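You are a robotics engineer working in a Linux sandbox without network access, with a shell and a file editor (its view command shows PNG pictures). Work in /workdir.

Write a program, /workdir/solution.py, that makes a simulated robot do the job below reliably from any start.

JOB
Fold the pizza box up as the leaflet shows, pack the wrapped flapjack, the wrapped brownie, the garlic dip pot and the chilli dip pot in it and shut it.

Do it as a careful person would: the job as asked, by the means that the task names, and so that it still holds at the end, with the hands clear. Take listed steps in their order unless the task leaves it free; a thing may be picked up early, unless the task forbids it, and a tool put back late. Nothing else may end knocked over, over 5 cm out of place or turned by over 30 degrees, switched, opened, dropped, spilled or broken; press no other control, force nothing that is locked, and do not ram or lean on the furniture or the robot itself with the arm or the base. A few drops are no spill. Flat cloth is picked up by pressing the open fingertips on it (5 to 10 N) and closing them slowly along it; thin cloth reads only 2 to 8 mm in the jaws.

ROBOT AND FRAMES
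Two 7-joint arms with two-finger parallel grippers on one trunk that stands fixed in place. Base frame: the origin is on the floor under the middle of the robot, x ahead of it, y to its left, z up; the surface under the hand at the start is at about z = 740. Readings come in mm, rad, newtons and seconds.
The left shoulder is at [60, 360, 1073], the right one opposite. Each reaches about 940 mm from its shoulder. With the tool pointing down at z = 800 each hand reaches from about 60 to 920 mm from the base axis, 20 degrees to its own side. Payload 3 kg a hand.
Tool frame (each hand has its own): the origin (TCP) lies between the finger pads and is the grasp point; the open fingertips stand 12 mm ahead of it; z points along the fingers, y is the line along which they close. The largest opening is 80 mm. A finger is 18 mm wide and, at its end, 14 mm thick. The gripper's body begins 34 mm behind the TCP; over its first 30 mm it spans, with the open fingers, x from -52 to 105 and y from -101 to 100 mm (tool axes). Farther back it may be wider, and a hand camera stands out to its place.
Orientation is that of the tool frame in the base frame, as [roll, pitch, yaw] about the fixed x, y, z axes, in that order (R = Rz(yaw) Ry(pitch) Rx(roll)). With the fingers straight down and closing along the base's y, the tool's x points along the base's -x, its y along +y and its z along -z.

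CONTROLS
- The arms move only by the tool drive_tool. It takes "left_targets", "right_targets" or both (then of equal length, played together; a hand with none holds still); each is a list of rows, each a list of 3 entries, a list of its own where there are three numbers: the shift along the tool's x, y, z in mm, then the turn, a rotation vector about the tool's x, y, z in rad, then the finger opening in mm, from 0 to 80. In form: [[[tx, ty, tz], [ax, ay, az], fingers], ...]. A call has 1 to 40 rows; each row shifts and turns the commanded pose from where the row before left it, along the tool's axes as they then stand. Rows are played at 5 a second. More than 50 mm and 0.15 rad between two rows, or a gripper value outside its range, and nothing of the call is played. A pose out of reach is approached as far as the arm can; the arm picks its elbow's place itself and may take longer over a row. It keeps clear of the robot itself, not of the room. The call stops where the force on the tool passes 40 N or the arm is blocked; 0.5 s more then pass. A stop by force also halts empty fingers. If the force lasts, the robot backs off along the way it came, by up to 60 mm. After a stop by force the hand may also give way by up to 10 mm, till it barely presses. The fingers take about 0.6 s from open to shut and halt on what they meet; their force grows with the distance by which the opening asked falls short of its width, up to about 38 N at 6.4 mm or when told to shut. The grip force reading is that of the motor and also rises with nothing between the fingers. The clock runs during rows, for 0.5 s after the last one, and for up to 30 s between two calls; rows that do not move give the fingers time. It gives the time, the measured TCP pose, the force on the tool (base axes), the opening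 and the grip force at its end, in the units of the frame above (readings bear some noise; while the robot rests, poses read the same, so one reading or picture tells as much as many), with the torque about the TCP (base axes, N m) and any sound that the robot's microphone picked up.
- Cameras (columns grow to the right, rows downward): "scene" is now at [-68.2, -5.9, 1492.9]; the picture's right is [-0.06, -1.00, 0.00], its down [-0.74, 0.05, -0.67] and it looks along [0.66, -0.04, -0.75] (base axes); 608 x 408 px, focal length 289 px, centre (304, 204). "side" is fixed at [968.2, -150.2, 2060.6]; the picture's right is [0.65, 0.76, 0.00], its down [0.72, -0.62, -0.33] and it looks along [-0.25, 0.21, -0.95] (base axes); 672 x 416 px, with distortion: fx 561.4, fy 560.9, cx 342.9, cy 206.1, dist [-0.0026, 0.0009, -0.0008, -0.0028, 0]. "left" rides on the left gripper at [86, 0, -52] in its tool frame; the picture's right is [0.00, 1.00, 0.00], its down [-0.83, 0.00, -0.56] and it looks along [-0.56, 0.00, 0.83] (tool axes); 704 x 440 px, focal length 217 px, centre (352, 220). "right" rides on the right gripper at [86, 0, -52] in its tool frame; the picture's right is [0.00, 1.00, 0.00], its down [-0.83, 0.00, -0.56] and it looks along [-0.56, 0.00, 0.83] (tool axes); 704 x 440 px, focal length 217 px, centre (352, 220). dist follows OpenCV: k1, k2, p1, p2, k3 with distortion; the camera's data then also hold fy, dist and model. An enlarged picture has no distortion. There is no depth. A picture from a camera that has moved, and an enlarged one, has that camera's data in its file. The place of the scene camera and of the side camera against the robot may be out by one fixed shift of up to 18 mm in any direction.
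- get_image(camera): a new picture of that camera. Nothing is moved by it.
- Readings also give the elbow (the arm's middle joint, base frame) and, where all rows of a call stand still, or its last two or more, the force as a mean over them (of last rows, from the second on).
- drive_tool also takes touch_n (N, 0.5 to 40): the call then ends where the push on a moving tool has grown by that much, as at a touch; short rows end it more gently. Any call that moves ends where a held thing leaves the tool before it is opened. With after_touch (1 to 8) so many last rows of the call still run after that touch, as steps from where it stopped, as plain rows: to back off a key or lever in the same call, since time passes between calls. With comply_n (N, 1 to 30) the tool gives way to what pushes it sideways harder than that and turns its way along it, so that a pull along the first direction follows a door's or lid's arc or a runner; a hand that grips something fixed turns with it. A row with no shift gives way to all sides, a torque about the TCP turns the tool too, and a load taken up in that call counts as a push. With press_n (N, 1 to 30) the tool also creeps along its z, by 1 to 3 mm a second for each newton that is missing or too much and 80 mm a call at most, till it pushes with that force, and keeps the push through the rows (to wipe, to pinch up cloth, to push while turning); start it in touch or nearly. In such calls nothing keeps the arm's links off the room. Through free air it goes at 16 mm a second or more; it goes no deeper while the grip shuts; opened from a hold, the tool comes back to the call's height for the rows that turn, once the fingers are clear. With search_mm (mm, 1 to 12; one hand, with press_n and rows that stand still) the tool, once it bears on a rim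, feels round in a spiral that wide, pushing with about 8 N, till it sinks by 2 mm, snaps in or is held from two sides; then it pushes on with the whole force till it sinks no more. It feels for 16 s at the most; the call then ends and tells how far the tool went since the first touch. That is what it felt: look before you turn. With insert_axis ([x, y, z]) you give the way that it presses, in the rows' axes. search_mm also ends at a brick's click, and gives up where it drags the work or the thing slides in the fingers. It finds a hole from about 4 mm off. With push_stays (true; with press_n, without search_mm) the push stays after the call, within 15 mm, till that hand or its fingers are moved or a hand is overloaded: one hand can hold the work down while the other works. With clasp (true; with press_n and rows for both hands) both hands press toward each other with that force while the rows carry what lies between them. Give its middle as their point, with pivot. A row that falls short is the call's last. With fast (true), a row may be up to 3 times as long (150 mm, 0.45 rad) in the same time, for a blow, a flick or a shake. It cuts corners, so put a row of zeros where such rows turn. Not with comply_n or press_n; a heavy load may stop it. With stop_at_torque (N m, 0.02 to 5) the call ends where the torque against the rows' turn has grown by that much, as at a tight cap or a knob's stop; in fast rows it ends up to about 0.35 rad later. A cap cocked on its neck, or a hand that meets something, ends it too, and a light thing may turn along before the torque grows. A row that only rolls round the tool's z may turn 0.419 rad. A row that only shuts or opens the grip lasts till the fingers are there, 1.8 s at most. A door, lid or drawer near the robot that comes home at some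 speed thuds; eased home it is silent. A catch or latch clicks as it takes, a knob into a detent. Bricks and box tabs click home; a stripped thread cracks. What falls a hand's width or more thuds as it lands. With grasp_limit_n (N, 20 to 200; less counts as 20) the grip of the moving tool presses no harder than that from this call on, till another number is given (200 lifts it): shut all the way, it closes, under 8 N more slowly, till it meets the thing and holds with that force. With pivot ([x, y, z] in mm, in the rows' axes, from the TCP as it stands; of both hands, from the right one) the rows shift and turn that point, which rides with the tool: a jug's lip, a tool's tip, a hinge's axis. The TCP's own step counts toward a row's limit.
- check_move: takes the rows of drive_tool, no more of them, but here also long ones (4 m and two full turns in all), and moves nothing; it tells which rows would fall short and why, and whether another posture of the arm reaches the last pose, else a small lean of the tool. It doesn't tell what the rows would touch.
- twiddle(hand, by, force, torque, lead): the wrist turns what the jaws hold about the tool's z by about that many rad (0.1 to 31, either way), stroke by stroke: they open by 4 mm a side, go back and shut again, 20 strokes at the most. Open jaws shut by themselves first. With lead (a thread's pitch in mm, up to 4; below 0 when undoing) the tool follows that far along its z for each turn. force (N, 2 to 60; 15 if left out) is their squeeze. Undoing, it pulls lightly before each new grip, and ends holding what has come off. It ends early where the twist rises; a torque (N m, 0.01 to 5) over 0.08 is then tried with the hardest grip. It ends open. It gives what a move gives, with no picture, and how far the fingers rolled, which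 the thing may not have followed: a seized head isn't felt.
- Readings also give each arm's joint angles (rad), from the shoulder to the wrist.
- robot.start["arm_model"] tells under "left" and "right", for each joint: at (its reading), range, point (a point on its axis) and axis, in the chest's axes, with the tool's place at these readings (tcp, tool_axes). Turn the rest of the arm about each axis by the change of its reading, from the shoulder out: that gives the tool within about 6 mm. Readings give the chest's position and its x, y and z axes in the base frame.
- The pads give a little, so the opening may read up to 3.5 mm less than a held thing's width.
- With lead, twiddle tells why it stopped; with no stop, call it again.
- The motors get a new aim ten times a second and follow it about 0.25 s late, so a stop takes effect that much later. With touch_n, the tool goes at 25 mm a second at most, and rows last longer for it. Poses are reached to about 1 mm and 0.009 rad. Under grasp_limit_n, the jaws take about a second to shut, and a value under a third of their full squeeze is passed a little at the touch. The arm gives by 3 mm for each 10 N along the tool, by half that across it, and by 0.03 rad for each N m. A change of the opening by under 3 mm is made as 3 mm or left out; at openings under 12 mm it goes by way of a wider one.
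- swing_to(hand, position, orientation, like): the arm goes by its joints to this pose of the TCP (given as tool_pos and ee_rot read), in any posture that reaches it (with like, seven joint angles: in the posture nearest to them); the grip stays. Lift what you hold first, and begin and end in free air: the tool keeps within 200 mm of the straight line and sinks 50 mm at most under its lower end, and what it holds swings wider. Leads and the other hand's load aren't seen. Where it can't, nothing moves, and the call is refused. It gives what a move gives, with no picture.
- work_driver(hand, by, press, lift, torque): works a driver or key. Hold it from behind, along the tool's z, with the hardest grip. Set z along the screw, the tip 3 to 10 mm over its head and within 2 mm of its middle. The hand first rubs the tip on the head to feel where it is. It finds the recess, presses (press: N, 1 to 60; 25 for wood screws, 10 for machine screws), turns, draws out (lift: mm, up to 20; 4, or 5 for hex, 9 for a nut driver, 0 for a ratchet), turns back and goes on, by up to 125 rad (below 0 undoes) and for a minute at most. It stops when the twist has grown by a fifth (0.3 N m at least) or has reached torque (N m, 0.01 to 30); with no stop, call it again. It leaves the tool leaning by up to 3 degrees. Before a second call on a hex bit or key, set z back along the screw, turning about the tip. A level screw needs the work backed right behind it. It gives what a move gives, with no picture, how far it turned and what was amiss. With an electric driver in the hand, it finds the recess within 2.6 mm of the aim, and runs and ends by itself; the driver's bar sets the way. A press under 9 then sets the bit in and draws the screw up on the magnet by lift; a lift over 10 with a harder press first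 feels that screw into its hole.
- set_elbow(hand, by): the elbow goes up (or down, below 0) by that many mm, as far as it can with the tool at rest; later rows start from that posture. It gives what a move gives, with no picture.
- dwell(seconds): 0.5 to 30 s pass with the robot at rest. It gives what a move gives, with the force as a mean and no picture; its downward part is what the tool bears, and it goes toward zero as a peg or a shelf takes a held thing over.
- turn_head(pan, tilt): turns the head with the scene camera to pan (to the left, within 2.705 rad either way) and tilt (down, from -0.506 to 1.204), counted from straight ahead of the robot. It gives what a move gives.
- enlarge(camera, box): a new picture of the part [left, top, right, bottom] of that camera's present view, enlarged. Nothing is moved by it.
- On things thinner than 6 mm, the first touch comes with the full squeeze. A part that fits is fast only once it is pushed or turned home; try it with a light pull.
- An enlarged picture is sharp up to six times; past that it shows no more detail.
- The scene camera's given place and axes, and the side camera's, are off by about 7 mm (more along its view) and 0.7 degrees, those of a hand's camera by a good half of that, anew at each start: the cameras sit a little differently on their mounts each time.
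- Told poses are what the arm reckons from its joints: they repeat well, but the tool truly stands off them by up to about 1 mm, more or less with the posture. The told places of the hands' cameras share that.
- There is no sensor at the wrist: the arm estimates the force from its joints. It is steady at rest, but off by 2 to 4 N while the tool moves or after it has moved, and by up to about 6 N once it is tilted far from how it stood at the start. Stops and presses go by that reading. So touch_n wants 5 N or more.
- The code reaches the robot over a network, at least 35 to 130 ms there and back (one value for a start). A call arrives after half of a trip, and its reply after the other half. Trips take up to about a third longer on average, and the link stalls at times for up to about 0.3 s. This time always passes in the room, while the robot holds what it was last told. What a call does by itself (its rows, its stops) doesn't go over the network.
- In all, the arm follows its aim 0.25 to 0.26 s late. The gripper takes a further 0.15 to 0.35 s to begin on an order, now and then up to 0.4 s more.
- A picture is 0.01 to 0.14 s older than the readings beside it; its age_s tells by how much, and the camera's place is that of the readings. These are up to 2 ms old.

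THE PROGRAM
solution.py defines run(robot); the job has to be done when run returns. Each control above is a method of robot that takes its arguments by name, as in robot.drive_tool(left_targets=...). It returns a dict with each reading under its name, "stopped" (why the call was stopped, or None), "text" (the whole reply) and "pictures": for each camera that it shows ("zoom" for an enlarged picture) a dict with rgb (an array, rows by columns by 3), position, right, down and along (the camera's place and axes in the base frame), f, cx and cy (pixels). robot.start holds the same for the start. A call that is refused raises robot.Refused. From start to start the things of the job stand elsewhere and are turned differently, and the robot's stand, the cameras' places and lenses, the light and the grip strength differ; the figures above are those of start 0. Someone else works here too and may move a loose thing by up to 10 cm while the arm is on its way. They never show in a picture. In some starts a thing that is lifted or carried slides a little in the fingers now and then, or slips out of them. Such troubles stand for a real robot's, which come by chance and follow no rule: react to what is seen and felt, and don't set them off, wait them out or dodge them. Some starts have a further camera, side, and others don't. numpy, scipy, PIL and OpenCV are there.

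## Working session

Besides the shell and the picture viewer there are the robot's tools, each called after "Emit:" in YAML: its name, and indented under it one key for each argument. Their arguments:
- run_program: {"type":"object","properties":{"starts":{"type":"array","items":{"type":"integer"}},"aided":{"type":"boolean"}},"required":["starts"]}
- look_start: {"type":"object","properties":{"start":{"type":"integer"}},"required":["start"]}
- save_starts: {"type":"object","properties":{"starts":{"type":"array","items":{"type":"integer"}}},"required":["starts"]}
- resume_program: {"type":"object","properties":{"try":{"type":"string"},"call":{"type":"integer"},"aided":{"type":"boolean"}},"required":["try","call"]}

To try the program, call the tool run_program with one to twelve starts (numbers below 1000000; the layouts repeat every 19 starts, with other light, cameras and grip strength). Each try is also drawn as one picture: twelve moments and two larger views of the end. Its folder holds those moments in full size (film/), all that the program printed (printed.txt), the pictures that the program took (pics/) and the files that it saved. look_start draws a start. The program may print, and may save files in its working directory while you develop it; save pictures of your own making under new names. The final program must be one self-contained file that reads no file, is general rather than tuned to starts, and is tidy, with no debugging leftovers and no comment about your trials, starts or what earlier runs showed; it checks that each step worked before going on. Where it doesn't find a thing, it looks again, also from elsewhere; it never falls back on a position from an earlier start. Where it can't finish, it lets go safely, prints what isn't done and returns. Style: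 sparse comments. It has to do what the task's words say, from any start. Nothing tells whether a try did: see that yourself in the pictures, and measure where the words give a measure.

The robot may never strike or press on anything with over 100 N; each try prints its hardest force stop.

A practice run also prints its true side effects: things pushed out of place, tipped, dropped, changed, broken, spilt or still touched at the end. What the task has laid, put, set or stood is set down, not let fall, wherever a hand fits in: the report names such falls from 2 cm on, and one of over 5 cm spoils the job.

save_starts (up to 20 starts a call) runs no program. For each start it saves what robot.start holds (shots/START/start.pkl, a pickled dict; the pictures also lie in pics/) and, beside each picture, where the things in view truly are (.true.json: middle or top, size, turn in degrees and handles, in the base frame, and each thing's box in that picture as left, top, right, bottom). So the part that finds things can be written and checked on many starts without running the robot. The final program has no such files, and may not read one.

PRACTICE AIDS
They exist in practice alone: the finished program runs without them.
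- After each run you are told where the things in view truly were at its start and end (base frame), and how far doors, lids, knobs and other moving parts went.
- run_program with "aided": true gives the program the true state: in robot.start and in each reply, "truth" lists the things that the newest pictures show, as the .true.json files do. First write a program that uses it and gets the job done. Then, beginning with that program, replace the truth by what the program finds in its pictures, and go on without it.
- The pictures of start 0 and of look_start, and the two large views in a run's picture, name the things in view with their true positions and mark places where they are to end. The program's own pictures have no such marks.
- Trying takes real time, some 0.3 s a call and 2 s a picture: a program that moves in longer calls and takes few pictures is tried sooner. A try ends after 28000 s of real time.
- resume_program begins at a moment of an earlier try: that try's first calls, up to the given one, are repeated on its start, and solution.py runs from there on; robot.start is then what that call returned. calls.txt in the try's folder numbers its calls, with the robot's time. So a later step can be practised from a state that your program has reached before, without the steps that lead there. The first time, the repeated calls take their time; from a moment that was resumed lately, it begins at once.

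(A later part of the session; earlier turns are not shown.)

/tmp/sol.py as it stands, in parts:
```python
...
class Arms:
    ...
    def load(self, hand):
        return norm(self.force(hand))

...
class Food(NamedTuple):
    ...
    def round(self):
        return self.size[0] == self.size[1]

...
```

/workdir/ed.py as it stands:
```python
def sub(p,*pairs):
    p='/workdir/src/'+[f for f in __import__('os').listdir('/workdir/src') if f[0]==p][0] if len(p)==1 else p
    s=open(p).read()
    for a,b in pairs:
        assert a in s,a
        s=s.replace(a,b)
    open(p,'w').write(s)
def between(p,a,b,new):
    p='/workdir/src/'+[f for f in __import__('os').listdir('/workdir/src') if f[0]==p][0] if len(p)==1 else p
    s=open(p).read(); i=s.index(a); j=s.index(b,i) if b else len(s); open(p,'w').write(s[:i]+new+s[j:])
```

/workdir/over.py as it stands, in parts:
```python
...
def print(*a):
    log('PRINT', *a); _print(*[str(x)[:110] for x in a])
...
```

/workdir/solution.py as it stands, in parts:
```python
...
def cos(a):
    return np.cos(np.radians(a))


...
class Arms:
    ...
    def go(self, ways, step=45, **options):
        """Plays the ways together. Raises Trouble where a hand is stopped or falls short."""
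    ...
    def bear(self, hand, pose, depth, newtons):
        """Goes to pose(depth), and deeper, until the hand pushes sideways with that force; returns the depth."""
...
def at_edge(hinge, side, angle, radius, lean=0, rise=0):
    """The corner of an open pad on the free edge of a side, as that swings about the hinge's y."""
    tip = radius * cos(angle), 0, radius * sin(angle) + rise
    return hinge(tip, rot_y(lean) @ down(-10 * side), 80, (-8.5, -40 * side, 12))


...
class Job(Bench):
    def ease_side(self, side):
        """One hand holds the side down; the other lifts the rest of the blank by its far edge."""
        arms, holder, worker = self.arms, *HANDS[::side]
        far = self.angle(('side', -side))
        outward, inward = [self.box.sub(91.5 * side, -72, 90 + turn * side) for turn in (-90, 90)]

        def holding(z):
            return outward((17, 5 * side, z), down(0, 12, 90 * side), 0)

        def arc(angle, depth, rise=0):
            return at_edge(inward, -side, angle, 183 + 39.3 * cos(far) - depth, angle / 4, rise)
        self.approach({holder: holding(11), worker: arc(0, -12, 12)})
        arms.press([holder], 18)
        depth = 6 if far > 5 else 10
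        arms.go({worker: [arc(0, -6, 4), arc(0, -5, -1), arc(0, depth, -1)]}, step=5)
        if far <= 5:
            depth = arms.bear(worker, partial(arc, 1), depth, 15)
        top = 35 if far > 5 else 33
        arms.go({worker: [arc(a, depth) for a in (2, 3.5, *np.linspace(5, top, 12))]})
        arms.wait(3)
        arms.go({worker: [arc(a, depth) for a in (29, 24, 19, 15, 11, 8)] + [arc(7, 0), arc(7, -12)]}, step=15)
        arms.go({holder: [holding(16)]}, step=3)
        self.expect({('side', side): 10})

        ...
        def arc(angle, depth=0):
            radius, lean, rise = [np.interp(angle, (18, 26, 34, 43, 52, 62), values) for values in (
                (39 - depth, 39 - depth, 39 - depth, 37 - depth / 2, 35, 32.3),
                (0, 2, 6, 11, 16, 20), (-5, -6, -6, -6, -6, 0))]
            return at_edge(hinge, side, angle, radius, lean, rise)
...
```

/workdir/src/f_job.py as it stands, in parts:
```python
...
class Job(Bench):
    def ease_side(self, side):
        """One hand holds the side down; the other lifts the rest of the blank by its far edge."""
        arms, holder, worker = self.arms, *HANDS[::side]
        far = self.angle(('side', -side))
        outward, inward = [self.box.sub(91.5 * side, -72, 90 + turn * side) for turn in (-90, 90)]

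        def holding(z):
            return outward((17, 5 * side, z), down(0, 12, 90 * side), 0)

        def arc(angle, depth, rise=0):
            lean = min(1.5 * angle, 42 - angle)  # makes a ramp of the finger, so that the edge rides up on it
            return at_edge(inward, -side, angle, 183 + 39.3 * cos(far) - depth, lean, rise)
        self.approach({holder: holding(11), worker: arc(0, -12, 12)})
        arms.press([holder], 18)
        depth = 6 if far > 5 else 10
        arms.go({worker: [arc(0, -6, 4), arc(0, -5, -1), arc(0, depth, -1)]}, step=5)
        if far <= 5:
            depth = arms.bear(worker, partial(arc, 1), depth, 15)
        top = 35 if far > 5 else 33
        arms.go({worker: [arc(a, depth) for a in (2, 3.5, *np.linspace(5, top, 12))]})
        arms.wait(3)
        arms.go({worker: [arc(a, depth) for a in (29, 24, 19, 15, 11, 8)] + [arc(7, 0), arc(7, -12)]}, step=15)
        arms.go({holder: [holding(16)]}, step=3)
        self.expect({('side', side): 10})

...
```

```bash
cd /workdir && for s in 103 100 112 115; do echo "--- $s"; grep -E "ease_side:(978|980|982)" runs/094_start$s/log.txt | sed -E 's/ +/ /g; s/\[ /[/g; s/ \]/]/g; s/ease_side/es/g; s/(Fw|Bw)=[0-9.]*//g' | head -n -2 | cut -c1-130; done; python3 - <<'E'
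import pickle,sys,numpy as np
for s in (103,100,112,115,104,108):
    V=pickle.load(open(f'/workdir/runs/094_start{s}/views.pkl','rb'))
    last=None
    for n,v in V.items():
        if 'glance' in v['where'] and v['camera']=='left':
            print(s,n,{k:round(float(x),1) for k,x in v['fold'].items() if 'side' in k[0]},v['true'].get('Ls'),v['true'].get('Rs'),end=' | ')
    print()
E
```

```text
--- 103
[38 51] es:978 (lF[4 2 13]) r[-127 -115 0]F[-14 1 5]o80 box=[559 252 742 89 0]
[39 52] bear:229<es:980 (lF[6 2 14]) r[-127 -114 3]F[-11 -1 1]o80 
[40 53] bear:229<es:980 (lF[7 2 13]) r[-126 -115 3]F[-15 -1 1]o80 
[41 56] es:982 (lF[6 2 14]) r[-86 -113 115]F[0 1 0]o80 
[58 84] es:978 (lF[6 2 15]) r[-128 -115 0]F[-12 2 4]o80 box=[559 252 742 89 0]
[59 85] bear:229<es:980 (lF[7 2 15]) r[-127 -115 4]F[-10 1 1]o80 
[60 86] bear:229<es:980 (lF[10 2 14]) r[-125 -115 3]F[-13 1 1]o80 box=[560 254 743 89 1]
[61 90] es:982 (lF[6 0 16]) r[-85 -113 115]F[-2 1 -1]o80 
[78 117] es:978 (lF[7 3 17]) r[-128 -116 0]F[-14 0 3]o80 box=[559 253 742 89 0]
[79 118] bear:229<es:980 (lF[7 3 17]) r[-127 -116 5]F[-10 1 1]o80 
[80 120] bear:229<es:980 (lF[9 2 15]) r[-126 -116 3]F[-15 0 2]o80 box=[559 255 743 89 1]
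[81 123] es:982 (lF[4 0 15]) r[-85 -114 114]F[0 1 1]o80 
[99 151] es:978 (lF[5 2 18]) r[-128 -116 0]F[-13 -1 4]o80 box=[560 254 742 89 0]
[100 152] bear:229<es:980 (lF[5 2 18]) r[-128 -114 2]F[-9 -2 0]o80 
[101 154] bear:229<es:980 (lF[8 3 18]) r[-126 -116 1]F[-14 -1 0]o80 box=[560 256 742 89 0]
[102 157] es:982 (lF[8 1 18]) r[-87 -114 113]F[-6 1 3]o80 box=[561 271 792 89 33] Rs=32.6  Ls=2.9
--- 100
[37 53] es:978 (lF[3 0 15]) r[-128 -116 0]F[-14 -1 8]o80 box=[568 221 742 84 0]
[38 54] bear:229<es:980 (lF[4 1 16]) r[-127 -114 2]F[-11 0 0]o80 
[39 55] bear:229<es:980 (lF[6 0 15]) r[-126 -115 1]F[-13 1 1]o80 box=[568 223 742 84 0]
[40 59] es:982 (lF[5 -2 14]) r[-86 -113 113]F[-1 1 0]o80 
[58 87] es:978 (lF[4 1 17]) r[-128 -116 0]F[-16 1 4]o80 box=[568 222 742 84 0]
[59 88] bear:229<es:980 (lF[5 2 16]) r[-127 -115 2]F[-12 1 0]o80 
[60 90] bear:229<es:980 (lF[7 1 16]) r[-126 -115 2]F[-15 1 0]o80 box=[568 224 742 83 0]
[61 93] es:982 (lF[8 1 16]) r[-89 -115 116]F[-9 1 6]o80 box=[570 239 791 84 33]  Ls=3.0 Rs=32.0
--- 112
[37 50] es:978 (lF[3 4 14]) r[-128 -115 0]F[-15 -1 5]o80 box=[592 221 742 87 0]
[38 51] bear:229<es:980 (lF[3 5 14]) r[-128 -115 3]F[-11 -3 1]o80 
[39 52] bear:229<es:980 (lF[5 4 14]) r[-126 -115 2]F[-14 -2 2]o80 box=[592 223 742 87 1]
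[40 55] es:982 (lF[3 3 14]) r[-87 -114 114]F[-3 0 1]o80 
[57 82] es:978 (lF[4 3 12]) r[-128 -115 0]F[-15 -1 4]o80 box=[593 222 742 87 0]
[58 83] bear:229<es:980 (lF[5 3 12]) r[-127 -115 2]F[-12 -1 -1]o80 
[59 84] bear:229<es:980 (lF[7 4 12]) r[-126 -115 2]F[-15 -2 0]o80 box=[593 224 742 87 0]
[60 87] es:982 (lF[8 3 13]) r[-89 -114 114]F[-9 0 2]o80 box=[594 239 792 87 33] Rs=32.2  Ls=2.9
--- 115
[49 70] es:978 (lF[5 1 15]) r[-128 -116 0]F[-15 -1 5]o80 box=[554 254 742 88 0]
[50 71] bear:229<es:980 (lF[7 1 15]) r[-127 -115 3]F[-14 -4 0]o80 
[51 75] es:982 (lF[3 1 15]) r[-88 -113 115]F[-1 -2 2]o80 
[69 102] es:978 (lF[5 2 17]) r[-129 -117 0]F[-15 -2 6]o80 box=[555 254 742 88 0]
[70 103] bear:229<es:980 (lF[7 2 17]) r[-128 -116 3]F[-14 -3 2]o80 
[71 106] es:982 (lF[7 1 17]) r[-92 -116 118]F[-13 -4 6]o80 box=[556 270 791 88 32]  Ls=3.4 Rs=31.7
103 21 {} 0.0 0.0 | 103 33 {} 0.0 0.0 | 103 53 {('side', 1): 0.0} 0.8 0.0 | 103 73 {('side', 1): 0.0} 1.1 -0.0 | 103 94 {('side', 1): 0.0} 1.2 -0.0 | 103 115 {('side', 1): 10.7} 1.4 11.2 | 
100 21 {} 0.0 0.0 | 100 32 {} -0.0 0.0 | 100 53 {('side', 1): 0.2} 0.7 -0.0 | 100 76 {('side', 1): 10.9} 1.3 10.9 | 
112 21 {} 0.0 0.0 | 112 32 {} 0.0 0.0 | 112 52 {('side', 1): 0.4} 0.7 -0.0 | 112 73 {('side', 1): 10.8} 1.4 11.0 | 
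115 21 {} 0.0 0.0 | 115 32 {} -0.0 0.0 | 115 44 {} -0.0 -0.0 | 115 64 {('side', 1): -0.6} 1.1 -0.0 | 115 84 {('side', 1): 9.7} 1.4 10.7 | 
104 21 {} 0.0 0.0 | 104 32 {} -0.0 0.0 | 104 44 {} 0.0 0.0 | 104 64 {('side', 1): 0.8} 0.9 -0.0 | 104 86 {('side', 1): 11.3} 1.4 10.7 | 
108 21 {} 0.0 0.0 | 108 32 {} 0.0 -0.0 | 108 52 {('side', 1): 0.3} 0.7 -0.0 | 108 74 {('side', 1): 10.2} 1.4 10.9 | 
```

```bash
cd /workdir && python3 - <<'E'
from ed import *
sub('f',("""            lean = min(1.5 * angle, 42 - angle)  # makes a ramp of the finger, so that the edge rides up on it
            return at_edge(inward, -side, angle, 183 + 39.3 * cos(far) - depth, lean, rise)
""","""            return at_edge(inward, -side, angle, 183 + 39.3 * cos(far) - depth, angle / 4, rise)

        def seat(depth):
            arms.go({worker: [arc(0, -6, 4), arc(0, -5, -1), arc(0, depth, -1)]}, step=5)
            return depth if far > 5 else arms.bear(worker, partial(arc, 1), depth, 15)
"""),
("""        depth = 6 if far > 5 else 10
        arms.go({worker: [arc(0, -6, 4), arc(0, -5, -1), arc(0, depth, -1)]}, step=5)
        if far <= 5:
            depth = arms.bear(worker, partial(arc, 1), depth, 15)
        top = 35 if far > 5 else 33
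""","""        depth, top = (seat(6), 35) if far > 5 else (seat(10), 33)
        if far <= 5:  # a small lift leaves a flat edge just off the table, which gives a deeper hold
            arms.go({worker: [arc(a, depth) for a in (2, 3.5, 5, 8, 11, 11, 8, 5, 3, 1.5, 1, 1)] + [arc(1, 0)]})
            depth = seat(10)
"""))
E
./build dev "until=left side eased"; sed -n '/def ease_side/,/def raise_side/p' solution.py; grep -n "np.linspace(5, top, 12)" solution.py
```

```text
    def ease_side(self, side):
        """One hand holds the side down; the other lifts the rest of the blank by its far edge."""
        arms, holder, worker = self.arms, *HANDS[::side]
        far = self.angle(('side', -side))
        outward, inward = [self.box.sub(91.5 * side, -72, 90 + turn * side) for turn in (-90, 90)]

        def holding(z):
            return outward((17, 5 * side, z), down(0, 12, 90 * side), 0)

        def arc(angle, depth, rise=0):
            return at_edge(inward, -side, angle, 183 + 39.3 * cos(far) - depth, angle / 4, rise)

        def seat(depth):
            arms.go({worker: [arc(0, -6, 4), arc(0, -5, -1), arc(0, depth, -1)]}, step=5)
            return depth if far > 5 else arms.bear(worker, partial(arc, 1), depth, 15)
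        self.approach({holder: holding(11), worker: arc(0, -12, 12)})
        arms.press([holder], 18)
        depth, top = (seat(6), 35) if far > 5 else (seat(10), 33)
        if far <= 5:  # a small lift leaves a flat edge just off the table, which gives a deeper hold
            arms.go({worker: [arc(a, depth) for a in (2, 3.5, 5, 8, 11, 11, 8, 5, 3, 1.5, 1, 1)] + [arc(1, 0)]})
            depth = seat(10)
        arms.go({worker: [arc(a, depth) for a in (2, 3.5, *np.linspace(5, top, 12))]})
        arms.wait(3)
        arms.go({worker: [arc(a, depth) for a in (29, 24, 19, 15, 11, 8)] + [arc(7, 0), arc(7, -12)]}, step=15)
        arms.go({holder: [holding(16)]}, step=3)
        self.expect({('side', side): 10})

    def raise_side(self, side):
984:        arms.go({worker: [arc(a, depth) for a in (2, 3.5, *np.linspace(5, top, 12))]})
```

Emit:
run_program:
  starts: [103,104,107,100,115,108,112,117,26,33,116,118]
  aided: true

```text
start 103: the program ran to its end; ended at 120 s after 78 calls; force stops 0; side effects: none; picture: runs/095_start103/film.png
truly, at the start (base frame, mm): pizza box middle [590.0, 200.0, 741.0], turned 71.0 degrees; wrapped flapjack middle [526.0, -119.0, 761.0], turned 99.0 degrees; pizza box inside top [588.0, 201.0, 743.0], turned 71.0 degrees; wrapped brownie middle [450.0, -131.0, 763.0], turned 99.0 degrees; garlic dip pot middle [613.0, -147.0, 765.0], turned 99.0 degrees; chilli dip pot middle [599.0, -64.0, 765.0], turned 99.0 degrees; pizza box right side middle [627.0, 305.0, 741.0], turned to 0.0 degrees (shut 90.0, open 0.0); pizza box back wall middle [480.0, 239.0, 741.0], turned to 0.0 degrees (shut 90.0, open 0.0); pizza box right back ear middle [517.0, 343.0, 741.0], turned to 0.0 degrees (shut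 90.0, open 0.0); pizza box front wall middle [700.0, 162.0, 741.0], turned to -0.0 degrees (shut 90.0, open 0.0); pizza box right front ear middle [737.0, 266.0, 741.0], turned to 0.0 degrees (shut 90.0, open 0.0); burner cap middle [595.0, -360.0, 748.0], turned -90.0 degrees; pizza box wall top middle [721.0, 154.0, 741.0], turned to 0.0 degrees (shut 90.0, open 0.0); pizza box left side middle [553.0, 95.0, 741.0], turned to 0.0 degrees (shut 90.0, open 0.0); pizza box inner wall middle [742.0, 147.0, 741.0], turned to 0.0 degrees (shut 90.0, open 0.0); small flame crown middle [515.0, -360.0, 757.0], turned -90.0 degrees
truly, at the end (base frame, mm): pizza box middle [559.0, 250.0, 742.0], turned 89.0 degrees; wrapped flapjack middle [526.0, -119.0, 761.0], turned 99.0 degrees; pizza box inside top [557.0, 250.0, 743.0], turned 89.0 degrees; wrapped brownie middle [450.0, -131.0, 763.0], turned 99.0 degrees; garlic dip pot middle [613.0, -147.0, 765.0], turned 99.0 degrees; chilli dip pot middle [599.0, -64.0, 765.0], turned 99.0 degrees; pizza box right side middle [561.0, 361.0, 745.0], turned to 11.1 degrees (shut 90.0, open 0.0); pizza box left side middle [557.0, 139.0, 742.0], turned to 1.4 degrees (shut 90.0, open 0.0); pizza box right back ear middle [445.0, 362.0, 745.0], turned to 0.0 degrees (shut 90.0, open 0.0); pizza box right front ear middle [678.0, 359.0, 745.0], turned to 0.2 degrees (shut 90.0, open 0.0); pizza box left back ear middle [442.0, 141.0, 742.0], turned to -0.0 degrees (shut 90.0, open 0.0); pizza box left front ear middle [675.0, 137.0, 742.0], turned to -0.0 degrees (shut 90.0, open 0.0); pizza box back wall middle [443.0, 252.0, 742.0], turned to -0.0 degrees (shut 90.0, open 0.0); pizza box front wall middle [675.0, 248.0, 742.0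], turned to 1.1 degrees (shut 90.0, open 0.0); pizza box wall top middle [698.0, 248.0, 742.0], turned to -0.0 degrees (shut 90.0, open 0.0); pizza box inner wall middle [721.0, 247.0, 743.0], turned to -0.0 degrees (shut 90.0, open 0.0)
truly, parts that move: pizza box right side turns from 90 (shut) to 0 (open) degrees: 0 at the start, 0 to 32.5 on the way, 11.1 at the end; pizza box back wall turns from 90 (shut) to 0 (open) degrees: 0 at the start, 0 to 9.2 on the way, -0 at the end; pizza box right back ear turns from 90 (shut) to 0 (open) degrees: 0 at the start, 0 to 0.1 on the way, 0 at the end; pizza box front wall turns from 90 (shut) to 0 (open) degrees: -0 at the start, -0 to 2 on the way, 1.1 at the end; pizza box right front ear turns from 90 (shut) to 0 (open) degrees: 0 at the start, 0 to 0.2 on the way, 0.2 at the end; pizza box wall top turns from 90 (shut) to 0 (open) degrees: 0 at the start, 0 to 0 on the way, -0 at the end; pizza box left side turns from 90 (shut) to 0 (open) degrees: 0 at the start, 0 to 3.1 on the way, 1.4 at the end; pizza box inner wall turns from 90 (shut) to 0 (open) degrees: 0 at the start, 0 to 0 on the way, -0 at the end

start 104: the program ran to its end; ended at 102 s after 67 calls; force stops 0; side effects: none; picture: runs/095_start104/film.png
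truly, at the start (base frame, mm): pizza box middle [658.0, 279.0, 741.0], turned 1.0 degrees; wrapped flapjack middle [504.0, -4.0, 761.0], turned -86.0 degrees; pizza box inside top [658.0, 281.0, 743.0], turned 1.0 degrees; wrapped brownie middle [581.0, 1.0, 763.0], turned -86.0 degrees; garlic dip pot middle [421.0, 33.0, 765.0], turned -86.0 degrees; chilli dip pot middle [426.0, -51.0, 765.0], turned -86.0 degrees; burner cap middle [595.0, -260.0, 748.0], turned -90.0 degrees; small flame crown middle [515.0, -260.0, 757.0], turned -90.0 degrees; green board middle [503.0, -4.0, 745.0], turned -86.0 degrees; pizza box left side middle [547.0, 277.0, 741.0], turned to 0.0 degrees (shut 90.0, open 0.0); burner head middle [550.0, -370.0, 765.0], turned -90.0 degrees; pizza box left front ear middle [548.0, 160.0, 741.0], turned to 0.0 degrees (shut 90.0, open 0.0); pizza box left back ear middle [545.0, 393.0, 741.0], turned to 0.0 degrees (shut 90.0, open 0.0); pizza box inner wall middle [660.0, 117.0, 741.0], turned to 0.0 degrees (shut 90.0, open 0.0); red tea towel middle [889.0, -52.0, 769.0], its own corners [[859.0, -64.0, 745.0], [868.0, -181.0, 748.0], [845.0, -18.0, 785.0], [840.0, 112.0, 763.0]], 19% lying open; black tray middle [880.0, -70.0, 752.0], turned -90.0 degrees
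truly, at the end (base frame, mm): pizza box middle [554.0, 281.0, 742.0], turned 83.0 degrees; wrapped flapjack middle [504.0, -4.0, 761.0], turned -86.0 degrees; pizza box inside top [553.0, 281.0, 743.0], turned 83.0 degrees; wrapped brownie middle [581.0, 1.0, 763.0], turned -86.0 degrees; garlic dip pot middle [421.0, 33.0, 765.0], turned -86.0 degrees; chilli dip pot middle [426.0, -51.0, 765.0], turned -86.0 degrees; pizza box right side middle [568.0, 391.0, 745.0], turned to 11.0 degrees (shut 90.0, open 0.0); pizza box left side middle [541.0, 171.0, 742.0], turned to 1.3 degrees (shut 90.0, open 0.0); pizza box right back ear middle [453.0, 405.0, 745.0], turned to 0.0 degrees (shut 90.0, open 0.0); pizza box left front ear middle [657.0, 156.0, 742.0], turned to 0.1 degrees (shut 90.0, open 0.0); pizza box right front ear middle [685.0, 376.0, 745.0], turned to 0.3 degrees (shut 90.0, open 0.0); green board middle [503.0, -4.0, 745.0], turned -86.0 degrees; pizza box left back ear middle [426.0, 185.0, 742.0], turned to 0.1 degrees (shut 90.0, open 0.0); pizza box back wall middle [439.0, 295.0, 741.0], turned to -0.0 degrees (shut 90.0, open 0.0); pizza box front wall middle [670.0, 266.0, 742.0], turned to 1.1 degrees (shut 90.0, open 0.0); pizza box wall top middle [692.0, 264.0, 742.0], turned to -0.0 degrees (shut 90.0, open 0.0)
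truly, parts that move: pizza box left side turns from 90 (shut) to 0 (open) degrees: 0 at the start, 0 to 4.1 on the way, 1.3 at the end; pizza box left front ear turns from 90 (shut) to 0 (open) degrees: 0 at the start, 0 to 0.1 on the way, 0.1 at the end; pizza box left back ear turns from 90 (shut) to 0 (open) degrees: 0 at the start, 0 to 0.1 on the way, 0.1 at the end; pizza box inner wall turns from 90 (shut) to 0 (open) degrees: 0 at the start, 0 to 0 on the way, -0 at the end; pizza box back wall turns from 90 (shut) to 0 (open) degrees: 0 at the start, 0 to 9 on the way, -0 at the end; pizza box front wall turns from 90 (shut) to 0 (open) degrees: -0 at the start, -0 to 1.8 on the way, 1.1 at the end; pizza box wall top turns from 90 (shut) to 0 (open) degrees: 0 at the start, 0 to 0 on the way, -0 at the end; pizza box left lid wing turns from 90 (shut) to 0 (open) degrees: 0 at the start, 0 to 0.1 on the way, 0.1 at the end

start 107: the program ran to its end; ended at 96 s after 65 calls; force stops 0; side effects: none; picture: runs/095_start107/film.png
truly, at the start (base frame, mm): pizza box middle [573.0, 243.0, 741.0], turned 15.0 degrees; wrapped flapjack middle [528.0, -156.0, 761.0], turned 125.0 degrees; pizza box inside top [573.0, 245.0, 743.0], turned 15.0 degrees; wrapped brownie middle [464.0, -200.0, 763.0], turned 125.0 degrees; garlic dip pot middle [618.0, -145.0, 765.0], turned 125.0 degrees; chilli dip pot middle [570.0, -76.0, 765.0], turned 125.0 degrees; green board middle [529.0, -156.0, 745.0], turned 125.0 degrees; pizza box left side middle [466.0, 215.0, 741.0], turned to 0.0 degrees (shut 90.0, open 0.0); small flame crown middle [515.0, -360.0, 757.0], turned -90.0 degrees; burner cap middle [595.0, -360.0, 748.0],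 turned -90.0 degrees; pizza box left front ear middle [496.0, 101.0, 741.0], turned to 0.0 degrees (shut 90.0, open 0.0); pizza box front wall middle [603.0, 131.0, 741.0], turned to -0.0 degrees (shut 90.0, open 0.0); pizza box wall top middle [609.0, 109.0, 741.0], turned to 0.0 degrees (shut 90.0, open 0.0); pizza box left back ear middle [437.0, 327.0, 741.0], turned to 0.0 degrees (shut 90.0, open 0.0); pizza box inner wall middle [614.0, 87.0, 741.0], turned to 0.0 degrees (shut 90.0, open 0.0); pizza box back wall middle [544.0, 356.0, 741.0], turned to -0.0 degrees (shut 90.0, open 0.0)
truly, at the end (base frame, mm): pizza box middle [560.0, 249.0, 742.0], turned 83.0 degrees; wrapped flapjack middle [528.0, -156.0, 761.0], turned 125.0 degrees; pizza box inside top [559.0, 249.0, 743.0], turned 83.0 degrees; wrapped brownie middle [464.0, -200.0, 763.0], turned 125.0 degrees; garlic dip pot middle [618.0, -145.0, 765.0], turned 125.0 degrees; chilli dip pot middle [570.0, -76.0, 765.0], turned 125.0 degrees; pizza box right side middle [574.0, 359.0, 745.0], turned to 10.6 degrees (shut 90.0, open 0.0); pizza box left side middle [546.0, 139.0, 742.0], turned to 1.4 degrees (shut 90.0, open 0.0); pizza box right back ear middle [460.0, 374.0, 745.0], turned to 0.2 degrees (shut 90.0, open 0.0); pizza box left front ear middle [663.0, 124.0, 742.0], turned to 0.2 degrees (shut 90.0, open 0.0); pizza box right front ear middle [691.0, 344.0, 745.0], turned to 0.3 degrees (shut 90.0, open 0.0); pizza box left back ear middle [432.0, 154.0, 742.0], turned to 0.1 degrees (shut 90.0, open 0.0); pizza box back wall middle [445.0, 264.0, 741.0], turned to -0.0 degrees (shut 90.0, open 0.0); pizza box front wall middle [676.0, 235.0, 742.0], turned to 1.1 degrees (shut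 90.0, open 0.0); pizza box wall top middle [698.0, 232.0, 742.0], turned to -0.0 degrees (shut 90.0, open 0.0); pizza box inner wall middle [721.0, 229.0, 743.0], turned to -0.0 degrees (shut 90.0, open 0.0)
truly, parts that move: pizza box left side turns from 90 (shut) to 0 (open) degrees: 0 at the start, 0 to 3.4 on the way, 1.4 at the end; pizza box left front ear turns from 90 (shut) to 0 (open) degrees: 0 at the start, 0 to 0.2 on the way, 0.2 at the end; pizza box front wall turns from 90 (shut) to 0 (open) degrees: -0 at the start, -0 to 2 on the way, 1.1 at the end; pizza box wall top turns from 90 (shut) to 0 (open) degrees: 0 at the start, 0 to 0 on the way, -0 at the end; pizza box left back ear turns from 90 (shut) to 0 (open) degrees: 0 at the start, 0 to 0.1 on the way, 0.1 at the end; pizza box inner wall turns from 90 (shut) to 0 (open) degrees: 0 at the start, 0 to 0 on the way, -0 at the end; pizza box back wall turns from 90 (shut) to 0 (open) degrees: -0 at the start, -0 to 8.9 on the way, -0 at the end; pizza box left lid wing turns from 90 (shut) to 0 (open) degrees: 0 at the start, 0 to 0.1 on the way, 0.1 at the end

start 100: the program ran to its end; ended at 99 s after 66 calls; force stops 0; side effects: none; picture: runs/095_start100/film.png
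truly, at the start (base frame, mm): pizza box middle [626.0, 213.0, 741.0], turned 34.0 degrees; wrapped flapjack middle [630.0, -80.0, 761.0], turned -95.0 degrees; pizza box inside top [625.0, 214.0, 743.0], turned 34.0 degrees; wrapped brownie middle [706.0, -86.0, 763.0], turned -95.0 degrees; garlic dip pot middle [552.0, -31.0, 765.0], turned -95.0 degrees; chilli dip pot middle [546.0, -115.0, 765.0], turned -95.0 degrees; small flame crown middle [565.0, -360.0, 757.0], turned -90.0 degrees; burner cap middle [645.0, -360.0, 748.0], turned -90.0 degrees; green board middle [629.0, -80.0, 745.0], turned -95.0 degrees; pizza box back wall middle [561.0, 310.0, 741.0], turned to 0.0 degrees (shut 90.0, open 0.0); pizza box left back ear middle [470.0, 247.0, 741.0], turned to 0.0 degrees (shut 90.0, open 0.0); pizza box left side middle [534.0, 151.0, 741.0], turned to 0.0 degrees (shut 90.0, open 0.0); burner head middle [600.0, -470.0, 765.0], turned -90.0 degrees; pizza box right back ear middle [654.0, 371.0, 741.0], turned to 0.0 degrees (shut 90.0, open 0.0); pizza box right side middle [718.0, 275.0, 741.0], turned to 0.0 degrees (shut 90.0, open 0.0); pizza box lid middle [500.0, 402.0, 741.0], turned to 0.0 degrees (shut 90.0, open 0.0)
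truly, at the end (base frame, mm): pizza box middle [562.0, 220.0, 742.0], turned 89.0 degrees; wrapped flapjack middle [630.0, -80.0, 761.0], turned -95.0 degrees; pizza box inside top [560.0, 220.0, 743.0], turned 89.0 degrees; wrapped brownie middle [706.0, -86.0, 763.0], turned -95.0 degrees; garlic dip pot middle [552.0, -31.0, 765.0], turned -95.0 degrees; chilli dip pot middle [546.0, -115.0, 765.0], turned -95.0 degrees; pizza box right side middle [565.0, 330.0, 745.0], turned to 11.0 degrees (shut 90.0, open 0.0); pizza box left side middle [560.0, 108.0, 742.0], turned to 1.4 degrees (shut 90.0, open 0.0); pizza box right back ear middle [449.0, 333.0, 745.0], turned to 0.0 degrees (shut 90.0, open 0.0); pizza box right front ear middle [682.0, 327.0, 745.0], turned to 0.2 degrees (shut 90.0, open 0.0); pizza box left front ear middle [677.0, 106.0, 742.0], turned to 0.0 degrees (shut 90.0, open 0.0); pizza box left back ear middle [444.0, 111.0, 742.0], turned to 0.2 degrees (shut 90.0, open 0.0); green board middle [629.0, -80.0, 745.0], turned -95.0 degrees; pizza box back wall middle [446.0, 222.0, 742.0], turned to 0.0 degrees (shut 90.0, open 0.0); pizza box front wall middle [678.0, 217.0, 742.0], turned to 1.1 degrees (shut 90.0, open 0.0); pizza box wall top middle [701.0, 216.0, 742.0], turned to 0.0 degrees (shut 90.0, open 0.0)
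truly, parts that move: pizza box back wall turns from 90 (shut) to 0 (open) degrees: 0 at the start, 0 to 9.1 on the way, 0 at the end; pizza box left back ear turns from 90 (shut) to 0 (open) degrees: 0 at the start, 0 to 0.2 on the way, 0.2 at the end; pizza box left side turns from 90 (shut) to 0 (open) degrees: 0 at the start, 0 to 3.5 on the way, 1.4 at the end; pizza box right back ear turns from 90 (shut) to 0 (open) degrees: 0 at the start, 0 to 0 on the way, 0 at the end; pizza box right side turns from 90 (shut) to 0 (open) degrees: 0 at the start, 0 to 32.3 on the way, 11 at the end; pizza box lid turns from 90 (shut) to 0 (open) degrees: 0 at the start, 0 to 0 on the way, -0 at the end; pizza box left lid wing turns from 90 (shut) to 0 (open) degrees: 0 at the start, 0 to 0.1 on the way, 0.1 at the end; pizza box left front ear turns from 90 (shut) to 0 (open) degrees: 0 at the start, 0 to 0 on the way, 0 at the end

start 115: the program ran to its end; ended at 96 s after 66 calls; force stops 0; side effects: none; picture: runs/095_start115/film.png
truly, at the start (base frame, mm): pizza box middle [602.0, 187.0, 741.0], turned 29.0 degrees; wrapped flapjack middle [574.0, -168.0, 761.0], turned 142.0 degrees; pizza box inside top [601.0, 189.0, 743.0], turned 29.0 degrees; wrapped brownie middle [526.0, -228.0, 763.0], turned 142.0 degrees; garlic dip pot middle [657.0, -131.0, 765.0], turned 142.0 degrees; chilli dip pot middle [591.0, -79.0, 765.0], turned 142.0 degrees; small flame crown middle [515.0, -360.0, 757.0], turned -90.0 degrees; burner cap middle [595.0, -360.0, 748.0], turned -90.0 degrees; green board middle [575.0, -167.0, 745.0], turned 142.0 degrees; burner head middle [550.0, -470.0, 765.0], turned -90.0 degrees; drip dish middle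 [375.0, -435.0, 749.0], turned -90.0 degrees; pizza box left back ear middle [449.0, 233.0, 741.0], turned to 0.0 degrees (shut 90.0, open 0.0); pizza box back wall middle [545.0, 289.0, 741.0], turned to 0.0 degrees (shut 90.0, open 0.0); pizza box left lid wing middle [401.0, 338.0, 741.0], turned to 0.0 degrees (shut 90.0, open 0.0); pizza box left side middle [505.0, 133.0, 741.0], turned to 0.0 degrees (shut 90.0, open 0.0); pizza box lid middle [491.0, 385.0, 741.0], turned to 0.0 degrees (shut 90.0, open 0.0)
truly, at the end (base frame, mm): pizza box middle [554.0, 253.0, 742.0], turned 88.0 degrees; wrapped flapjack middle [574.0, -168.0, 761.0], turned 142.0 degrees; pizza box inside top [552.0, 253.0, 743.0], turned 88.0 degrees; wrapped brownie middle [526.0, -228.0, 763.0], turned 142.0 degrees; garlic dip pot middle [657.0, -131.0, 765.0], turned 142.0 degrees; chilli dip pot middle [591.0, -79.0, 765.0], turned 142.0 degrees; pizza box right side middle [558.0, 363.0, 745.0], turned to 10.6 degrees (shut 90.0, open 0.0); pizza box left side middle [550.0, 142.0, 742.0], turned to 1.4 degrees (shut 90.0, open 0.0); pizza box right back ear middle [442.0, 367.0, 745.0], turned to 0.0 degrees (shut 90.0, open 0.0); pizza box right front ear middle [675.0, 359.0, 745.0], turned to 0.3 degrees (shut 90.0, open 0.0); pizza box left front ear middle [668.0, 138.0, 742.0], turned to 0.1 degrees (shut 90.0, open 0.0); pizza box left back ear middle [435.0, 146.0, 742.0], turned to 0.2 degrees (shut 90.0, open 0.0); pizza box back wall middle [438.0, 257.0, 741.0], turned to -0.0 degrees (shut 90.0, open 0.0); pizza box front wall middle [670.0, 249.0, 742.0], turned to 1.1 degrees (shut 90.0, open 0.0); pizza box wall top middle [693.0, 248.0, 742.0], turned to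 -0.0 degrees (shut 90.0, open 0.0); pizza box inner wall middle [716.0, 247.0, 743.0], turned to -0.0 degrees (shut 90.0, open 0.0)
truly, parts that move: pizza box left back ear turns from 90 (shut) to 0 (open) degrees: 0 at the start, 0 to 0.2 on the way, 0.2 at the end; pizza box back wall turns from 90 (shut) to 0 (open) degrees: 0 at the start, 0 to 8.9 on the way, -0 at the end; pizza box left lid wing turns from 90 (shut) to 0 (open) degrees: 0 at the start, 0 to 0 on the way, 0 at the end; pizza box left side turns from 90 (shut) to 0 (open) degrees: 0 at the start, 0 to 3.5 on the way, 1.4 at the end; pizza box lid turns from 90 (shut) to 0 (open) degrees: 0 at the start, 0 to 0 on the way, 0 at the end; pizza box left front ear turns from 90 (shut) to 0 (open) degrees: 0 at the start, 0 to 0.1 on the way, 0.1 at the end; pizza box right back ear turns from 90 (shut) to 0 (open) degrees: 0 at the start, 0 to 0 on the way, 0 at the end; pizza box right lid wing turns from 90 (shut) to 0 (open) degrees: 0 at the start, 0 to 1.4 on the way, 1.4 at the end

start 108: the program ran to its end; ended at 72 s after 52 calls; force stops 0; side effects: none; picture: runs/095_start108/film.png
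truly, at the start (base frame, mm): pizza box middle [570.0, 190.0, 741.0], turned 60.0 degrees; wrapped flapjack middle [517.0, -103.0, 761.0], turned -93.0 degrees; pizza box inside top [569.0, 191.0, 743.0], turned 60.0 degrees; wrapped brownie middle [594.0, -107.0, 763.0], turned -93.0 degrees; garlic dip pot middle [439.0, -56.0, 765.0], turned -93.0 degrees; chilli dip pot middle [434.0, -140.0, 765.0], turned -93.0 degrees; small flame crown middle [515.0, -360.0, 757.0], turned -90.0 degrees; green board middle [516.0, -102.0, 745.0], turned -93.0 degrees; burner cap middle [595.0, -360.0, 748.0], turned -90.0 degrees; pizza box right side middle [627.0, 286.0, 741.0], turned to 0.0 degrees (shut 90.0, open 0.0); pizza box right back ear middle [527.0, 344.0, 741.0], turned to 0.0 degrees (shut 90.0, open 0.0); pizza box back wall middle [470.0, 249.0, 741.0], turned to 0.0 degrees (shut 90.0, open 0.0); pizza box right front ear middle [728.0, 227.0, 741.0], turned to 0.0 degrees (shut 90.0, open 0.0); pizza box front wall middle [671.0, 132.0, 741.0], turned to -0.0 degrees (shut 90.0, open 0.0); drip dish middle [375.0, -435.0, 749.0], turned -90.0 degrees; burner head middle [550.0, -470.0, 765.0], turned -90.0 degrees
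truly, at the end (base frame, mm): pizza box middle [563.0, 249.0, 742.0], turned 83.0 degrees; wrapped flapjack middle [517.0, -103.0, 761.0], turned -93.0 degrees; pizza box inside top [561.0, 249.0, 743.0], turned 83.0 degrees; wrapped brownie middle [594.0, -107.0, 763.0], turned -93.0 degrees; garlic dip pot middle [439.0, -56.0, 765.0], turned -93.0 degrees; chilli dip pot middle [434.0, -140.0, 765.0], turned -93.0 degrees; pizza box right side middle [577.0, 359.0, 745.0], turned to 10.7 degrees (shut 90.0, open 0.0); pizza box left side middle [549.0, 139.0, 742.0], turned to 1.3 degrees (shut 90.0, open 0.0); pizza box right back ear middle [463.0, 373.0, 745.0], turned to 0.0 degrees (shut 90.0, open 0.0); pizza box left front ear middle [665.0, 124.0, 742.0], turned to 0.1 degrees (shut 90.0, open 0.0); pizza box right front ear middle [694.0, 343.0, 745.0], turned to 0.3 degrees (shut 90.0, open 0.0); pizza box left back ear middle [434.0, 154.0, 742.0], turned to 0.2 degrees (shut 90.0, open 0.0); pizza box back wall middle [448.0, 264.0, 741.0], turned to -0.0 degrees (shut 90.0, open 0.0); pizza box front wall middle [678.0, 234.0, 742.0], turned to 1.1 degrees (shut 90.0, open 0.0); pizza box wall top middle [701.0, 231.0, 742.0], turned to -0.0 degrees (shut 90.0, open 0.0); pizza box inner wall middle [723.0, 228.0, 743.0], turned to -0.0 degrees (shut 90.0, open 0.0)
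truly, parts that move: pizza box right side turns from 90 (shut) to 0 (open) degrees: 0 at the start, 0 to 31.8 on the way, 10.7 at the end; pizza box right back ear turns from 90 (shut) to 0 (open) degrees: 0 at the start, 0 to 0 on the way, 0 at the end; pizza box back wall turns from 90 (shut) to 0 (open) degrees: 0 at the start, 0 to 8.9 on the way, -0 at the end; pizza box right front ear turns from 90 (shut) to 0 (open) degrees: 0 at the start, 0 to 0.3 on the way, 0.3 at the end; pizza box front wall turns from 90 (shut) to 0 (open) degrees: -0 at the start, -0 to 2 on the way, 1.1 at the end; pizza box left side turns from 90 (shut) to 0 (open) degrees: 0 at the start, 0 to 3.3 on the way, 1.3 at the end; pizza box lid turns from 90 (shut) to 0 (open) degrees: 0 at the start, 0 to 0 on the way, 0 at the end; pizza box right lid wing turns from 90 (shut) to 0 (open) degrees: 0 at the start, 0 to 1.4 on the way, 1.4 at the end

start 112: the program ran to its end; ended at 78 s after 53 calls; force stops 0; side effects: none; picture: runs/095_start112/film.png
truly, at the start (base frame, mm): pizza box middle [631.0, 217.0, 741.0], turned 125.0 degrees; wrapped flapjack middle [607.0, -171.0, 761.0], turned -108.0 degrees; pizza box inside top [630.0, 216.0, 743.0], turned 125.0 degrees; wrapped brownie middle [680.0, -195.0, 763.0], turned -108.0 degrees; garlic dip pot middle [544.0, -105.0, 765.0], turned -108.0 degrees; chilli dip pot middle [517.0, -185.0, 765.0], turned -108.0 degrees; small flame crown middle [565.0, -360.0, 757.0], turned -90.0 degrees; green board middle [606.0, -170.0, 745.0], turned -108.0 degrees; burner cap middle [645.0, -360.0, 748.0], turned -90.0 degrees; pizza box right side middle [567.0, 308.0, 741.0], turned to 0.0 degrees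 (shut 90.0, open 0.0); pizza box right back ear middle [473.0, 241.0, 741.0], turned to 0.0 degrees (shut 90.0, open 0.0); pizza box back wall middle [536.0, 150.0, 741.0], turned to 0.0 degrees (shut 90.0, open 0.0); pizza box right front ear middle [664.0, 375.0, 741.0], turned to 0.0 degrees (shut 90.0, open 0.0); burner head middle [600.0, -470.0, 765.0], turned -90.0 degrees; drip dish middle [425.0, -435.0, 749.0], turned -90.0 degrees; pizza box front wall middle [726.0, 284.0, 741.0], turned to -0.0 degrees (shut 90.0, open 0.0)
truly, at the end (base frame, mm): pizza box middle [592.0, 219.0, 742.0], turned 87.0 degrees; wrapped flapjack middle [607.0, -171.0, 761.0], turned -108.0 degrees; pizza box inside top [590.0, 220.0, 743.0], turned 87.0 degrees; wrapped brownie middle [680.0, -195.0, 763.0], turned -108.0 degrees; garlic dip pot middle [544.0, -105.0, 765.0], turned -108.0 degrees; chilli dip pot middle [517.0, -185.0, 765.0], turned -108.0 degrees; pizza box right side middle [598.0, 330.0, 745.0], turned to 10.8 degrees (shut 90.0, open 0.0); pizza box left side middle [586.0, 108.0, 742.0], turned to 1.2 degrees (shut 90.0, open 0.0); pizza box right back ear middle [483.0, 336.0, 745.0], turned to 0.2 degrees (shut 90.0, open 0.0); pizza box left back ear middle [471.0, 115.0, 742.0], turned to 0.0 degrees (shut 90.0, open 0.0); pizza box left front ear middle [703.0, 102.0, 742.0], turned to 0.1 degrees (shut 90.0, open 0.0); pizza box right front ear middle [715.0, 324.0, 745.0], turned to 0.2 degrees (shut 90.0, open 0.0); pizza box back wall middle [476.0, 226.0, 742.0], turned to -0.0 degrees (shut 90.0, open 0.0); pizza box front wall middle [708.0, 213.0, 742.0], turned to 1.1 degrees (shut 90.0, open 0.0); pizza box right lid wing middle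 [368.0, 333.0, 742.0], turned to 1.4 degrees (shut 90.0, open 0.0); pizza box wall top middle [731.0, 212.0, 742.0], turned to -0.0 degrees (shut 90.0, open 0.0)
truly, parts that move: pizza box right side turns from 90 (shut) to 0 (open) degrees: 0 at the start, 0 to 32 on the way, 10.8 at the end; pizza box right back ear turns from 90 (shut) to 0 (open) degrees: 0 at the start, 0 to 0.2 on the way, 0.2 at the end; pizza box back wall turns from 90 (shut) to 0 (open) degrees: 0 at the start, 0 to 9 on the way, -0 at the end; pizza box right front ear turns from 90 (shut) to 0 (open) degrees: 0 at the start, 0 to 0.2 on the way, 0.2 at the end; pizza box front wall turns from 90 (shut) to 0 (open) degrees: -0 at the start, -0 to 2 on the way, 1.1 at the end; pizza box left lid wing turns from 90 (shut) to 0 (open) degrees: 0 at the start, 0 to 0 on the way, 0 at the end; pizza box lid turns from 90 (shut) to 0 (open) degrees: 0 at the start, 0 to 0 on the way, 0 at the end; pizza box lid flap turns from 90 (shut) to 0 (open) degrees: 0 at the start, 0 to 0 on the way, -0 at the end

start 117: the program ran to its end; ended at 81 s after 56 calls; force stops 0; side effects: none; picture: runs/095_start117/film.png
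truly, at the start (base frame, mm): pizza box middle [633.0, 116.0, 741.0], turned 46.0 degrees; wrapped flapjack middle [555.0, -258.0, 761.0], turned -150.0 degrees; pizza box inside top [632.0, 117.0, 743.0], turned 46.0 degrees; wrapped brownie middle [594.0, -324.0, 763.0], turned -150.0 degrees; garlic dip pot middle [551.0, -167.0, 765.0], turned -150.0 degrees; chilli dip pot middle [478.0, -209.0, 765.0], turned -150.0 degrees; pizza box left back ear middle [473.0, 117.0, 741.0], turned to 0.0 degrees (shut 90.0, open 0.0); green board middle [555.0, -257.0, 745.0], turned -150.0 degrees; pizza box left lid wing middle [397.0, 203.0, 741.0], turned to 0.0 degrees (shut 90.0, open 0.0); pizza box left side middle [556.0, 36.0, 741.0], turned to 0.0 degrees (shut 90.0, open 0.0); pizza box back wall middle [550.0, 197.0, 741.0], turned to 0.0 degrees (shut 90.0, open 0.0); pizza box lid middle [470.0, 274.0, 741.0], turned to 0.0 degrees (shut 90.0, open 0.0); small flame crown middle [565.0, -460.0, 757.0], turned -90.0 degrees; pizza box left front ear middle [641.0, -45.0, 741.0], turned to 0.0 degrees (shut 90.0, open 0.0); burner cap middle [645.0, -460.0, 748.0], turned -90.0 degrees; pizza box lid flap middle [394.0, 348.0, 741.0], turned to 0.0 degrees (shut 90.0, open 0.0)
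truly, at the end (base frame, mm): pizza box middle [578.0, 143.0, 742.0], turned 86.0 degrees; wrapped flapjack middle [555.0, -258.0, 761.0], turned -150.0 degrees; pizza box inside top [577.0, 144.0, 743.0], turned 86.0 degrees; wrapped brownie middle [594.0, -324.0, 763.0], turned -150.0 degrees; garlic dip pot middle [551.0, -167.0, 765.0], turned -150.0 degrees; chilli dip pot middle [478.0, -209.0, 765.0], turned -150.0 degrees; pizza box right side middle [586.0, 254.0, 745.0], turned to 10.9 degrees (shut 90.0, open 0.0); pizza box left side middle [571.0, 33.0, 742.0], turned to 1.4 degrees (shut 90.0, open 0.0); pizza box right back ear middle [471.0, 262.0, 745.0], turned to 0.0 degrees (shut 90.0, open 0.0); pizza box left front ear middle [688.0, 25.0, 742.0], turned to 0.1 degrees (shut 90.0, open 0.0); pizza box left back ear middle [455.0, 41.0, 742.0], turned to 0.2 degrees (shut 90.0, open 0.0); pizza box right front ear middle [703.0, 246.0, 745.0], turned to 0.2 degrees (shut 90.0, open 0.0); pizza box back wall middle [462.0, 151.0, 741.0], turned to -0.0 degrees (shut 90.0, open 0.0); pizza box front wall middle [694.0, 135.0, 742.0], turned to 1.1 degrees (shut 90.0, open 0.0); pizza box wall top middle [717.0, 134.0, 742.0], turned to -0.0 degrees (shut 90.0, open 0.0); pizza box inner wall middle [739.0, 132.0, 743.0], turned to -0.0 degrees (shut 90.0, open 0.0)
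truly, parts that move: pizza box left back ear turns from 90 (shut) to 0 (open) degrees: 0 at the start, 0 to 0.2 on the way, 0.2 at the end; pizza box left lid wing turns from 90 (shut) to 0 (open) degrees: 0 at the start, 0 to 0 on the way, 0 at the end; pizza box left side turns from 90 (shut) to 0 (open) degrees: 0 at the start, 0 to 3.6 on the way, 1.4 at the end; pizza box back wall turns from 90 (shut) to 0 (open) degrees: 0 at the start, 0 to 9.1 on the way, -0 at the end; pizza box lid turns from 90 (shut) to 0 (open) degrees: 0 at the start, 0 to 0 on the way, -0 at the end; pizza box left front ear turns from 90 (shut) to 0 (open) degrees: 0 at the start, 0 to 0.1 on the way, 0.1 at the end; pizza box lid flap turns from 90 (shut) to 0 (open) degrees: 0 at the start, 0 to 0 on the way, -0 at the end; pizza box right lid wing turns from 90 (shut) to 0 (open) degrees: 0 at the start, 0 to 1.4 on the way, 1.4 at the end

start 26: the program ran to its end; ended at 76 s after 54 calls; force stops 0; side effects: none; picture: runs/095_start26/film.png
truly, at the start (base frame, mm): pizza box middle [605.0, 202.0, 741.0], turned 90.0 degrees; wrapped flapjack middle [553.0, -177.0, 761.0], turned -30.0 degrees; pizza box inside top [603.0, 202.0, 743.0], turned 90.0 degrees; wrapped brownie middle [591.0, -111.0, 763.0], turned -30.0 degrees; garlic dip pot middle [476.0, -226.0, 765.0], turned -30.0 degrees; chilli dip pot middle [549.0, -268.0, 765.0], turned -30.0 degrees; small flame crown middle [515.0, -410.0, 757.0], turned -90.0 degrees; green board middle [552.0, -178.0, 745.0], turned -30.0 degrees; burner cap middle [595.0, -410.0, 748.0], turned -90.0 degrees; pizza box right side middle [604.0, 314.0, 741.0], turned to 0.0 degrees (shut 90.0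, open 0.0); pizza box right front ear middle [722.0, 314.0, 741.0], turned to 0.0 degrees (shut 90.0, open 0.0); pizza box right back ear middle [489.0, 313.0, 741.0], turned to 0.0 degrees (shut 90.0, open 0.0); pizza box front wall middle [721.0, 203.0, 741.0], turned to -0.0 degrees (shut 90.0, open 0.0); pizza box wall top middle [744.0, 203.0, 741.0], turned to 0.0 degrees (shut 90.0, open 0.0); pizza box back wall middle [488.0, 202.0, 741.0], turned to 0.0 degrees (shut 90.0, open 0.0); pizza box inner wall middle [766.0, 203.0, 741.0], turned to 0.0 degrees (shut 90.0, open 0.0)
truly, at the end (base frame, mm): pizza box middle [575.0, 220.0, 742.0], turned 86.0 degrees; wrapped flapjack middle [553.0, -177.0, 761.0], turned -30.0 degrees; pizza box inside top [573.0, 220.0, 743.0], turned 86.0 degrees; wrapped brownie middle [591.0, -111.0, 763.0], turned -30.0 degrees; garlic dip pot middle [476.0, -226.0, 765.0], turned -30.0 degrees; chilli dip pot middle [549.0, -268.0, 765.0], turned -30.0 degrees; pizza box right side middle [583.0, 331.0, 745.0], turned to 11.0 degrees (shut 90.0, open 0.0); pizza box left side middle [567.0, 109.0, 742.0], turned to 1.4 degrees (shut 90.0, open 0.0); pizza box right back ear middle [468.0, 339.0, 745.0], turned to 0.0 degrees (shut 90.0, open 0.0); pizza box left front ear middle [684.0, 101.0, 742.0], turned to 0.1 degrees (shut 90.0, open 0.0); pizza box left back ear middle [452.0, 118.0, 742.0], turned to 0.0 degrees (shut 90.0, open 0.0); pizza box right front ear middle [700.0, 322.0, 745.0], turned to 0.2 degrees (shut 90.0, open 0.0); pizza box back wall middle [459.0, 228.0, 742.0], turned to -0.0 degrees (shut 90.0, open 0.0); pizza box front wall middle [691.0, 212.0, 742.0], turned to 1.2 degrees (shut 90.0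, open 0.0); pizza box wall top middle [714.0, 210.0, 742.0], turned to -0.0 degrees (shut 90.0, open 0.0); pizza box inner wall middle [736.0, 209.0, 743.0], turned to -0.0 degrees (shut 90.0, open 0.0)
truly, parts that move: pizza box right side turns from 90 (shut) to 0 (open) degrees: 0 at the start, 0 to 32.5 on the way, 11 at the end; pizza box right front ear turns from 90 (shut) to 0 (open) degrees: 0 at the start, 0 to 0.2 on the way, 0.2 at the end; pizza box right back ear turns from 90 (shut) to 0 (open) degrees: 0 at the start, 0 to 0 on the way, 0 at the end; pizza box front wall turns from 90 (shut) to 0 (open) degrees: -0 at the start, -0 to 1.9 on the way, 1.2 at the end; pizza box wall top turns from 90 (shut) to 0 (open) degrees: 0 at the start, 0 to 0 on the way, -0 at the end; pizza box back wall turns from 90 (shut) to 0 (open) degrees: 0 at the start, 0 to 9.2 on the way, -0 at the end; pizza box inner wall turns from 90 (shut) to 0 (open) degrees: 0 at the start, 0 to 0 on the way, -0 at the end; pizza box left back ear turns from 90 (shut) to 0 (open) degrees: 0 at the start, 0 to 0 on the way, 0 at the end

start 33: the program ran to its end; ended at 80 s after 55 calls; force stops 0; side effects: none; picture: runs/095_start33/film.png
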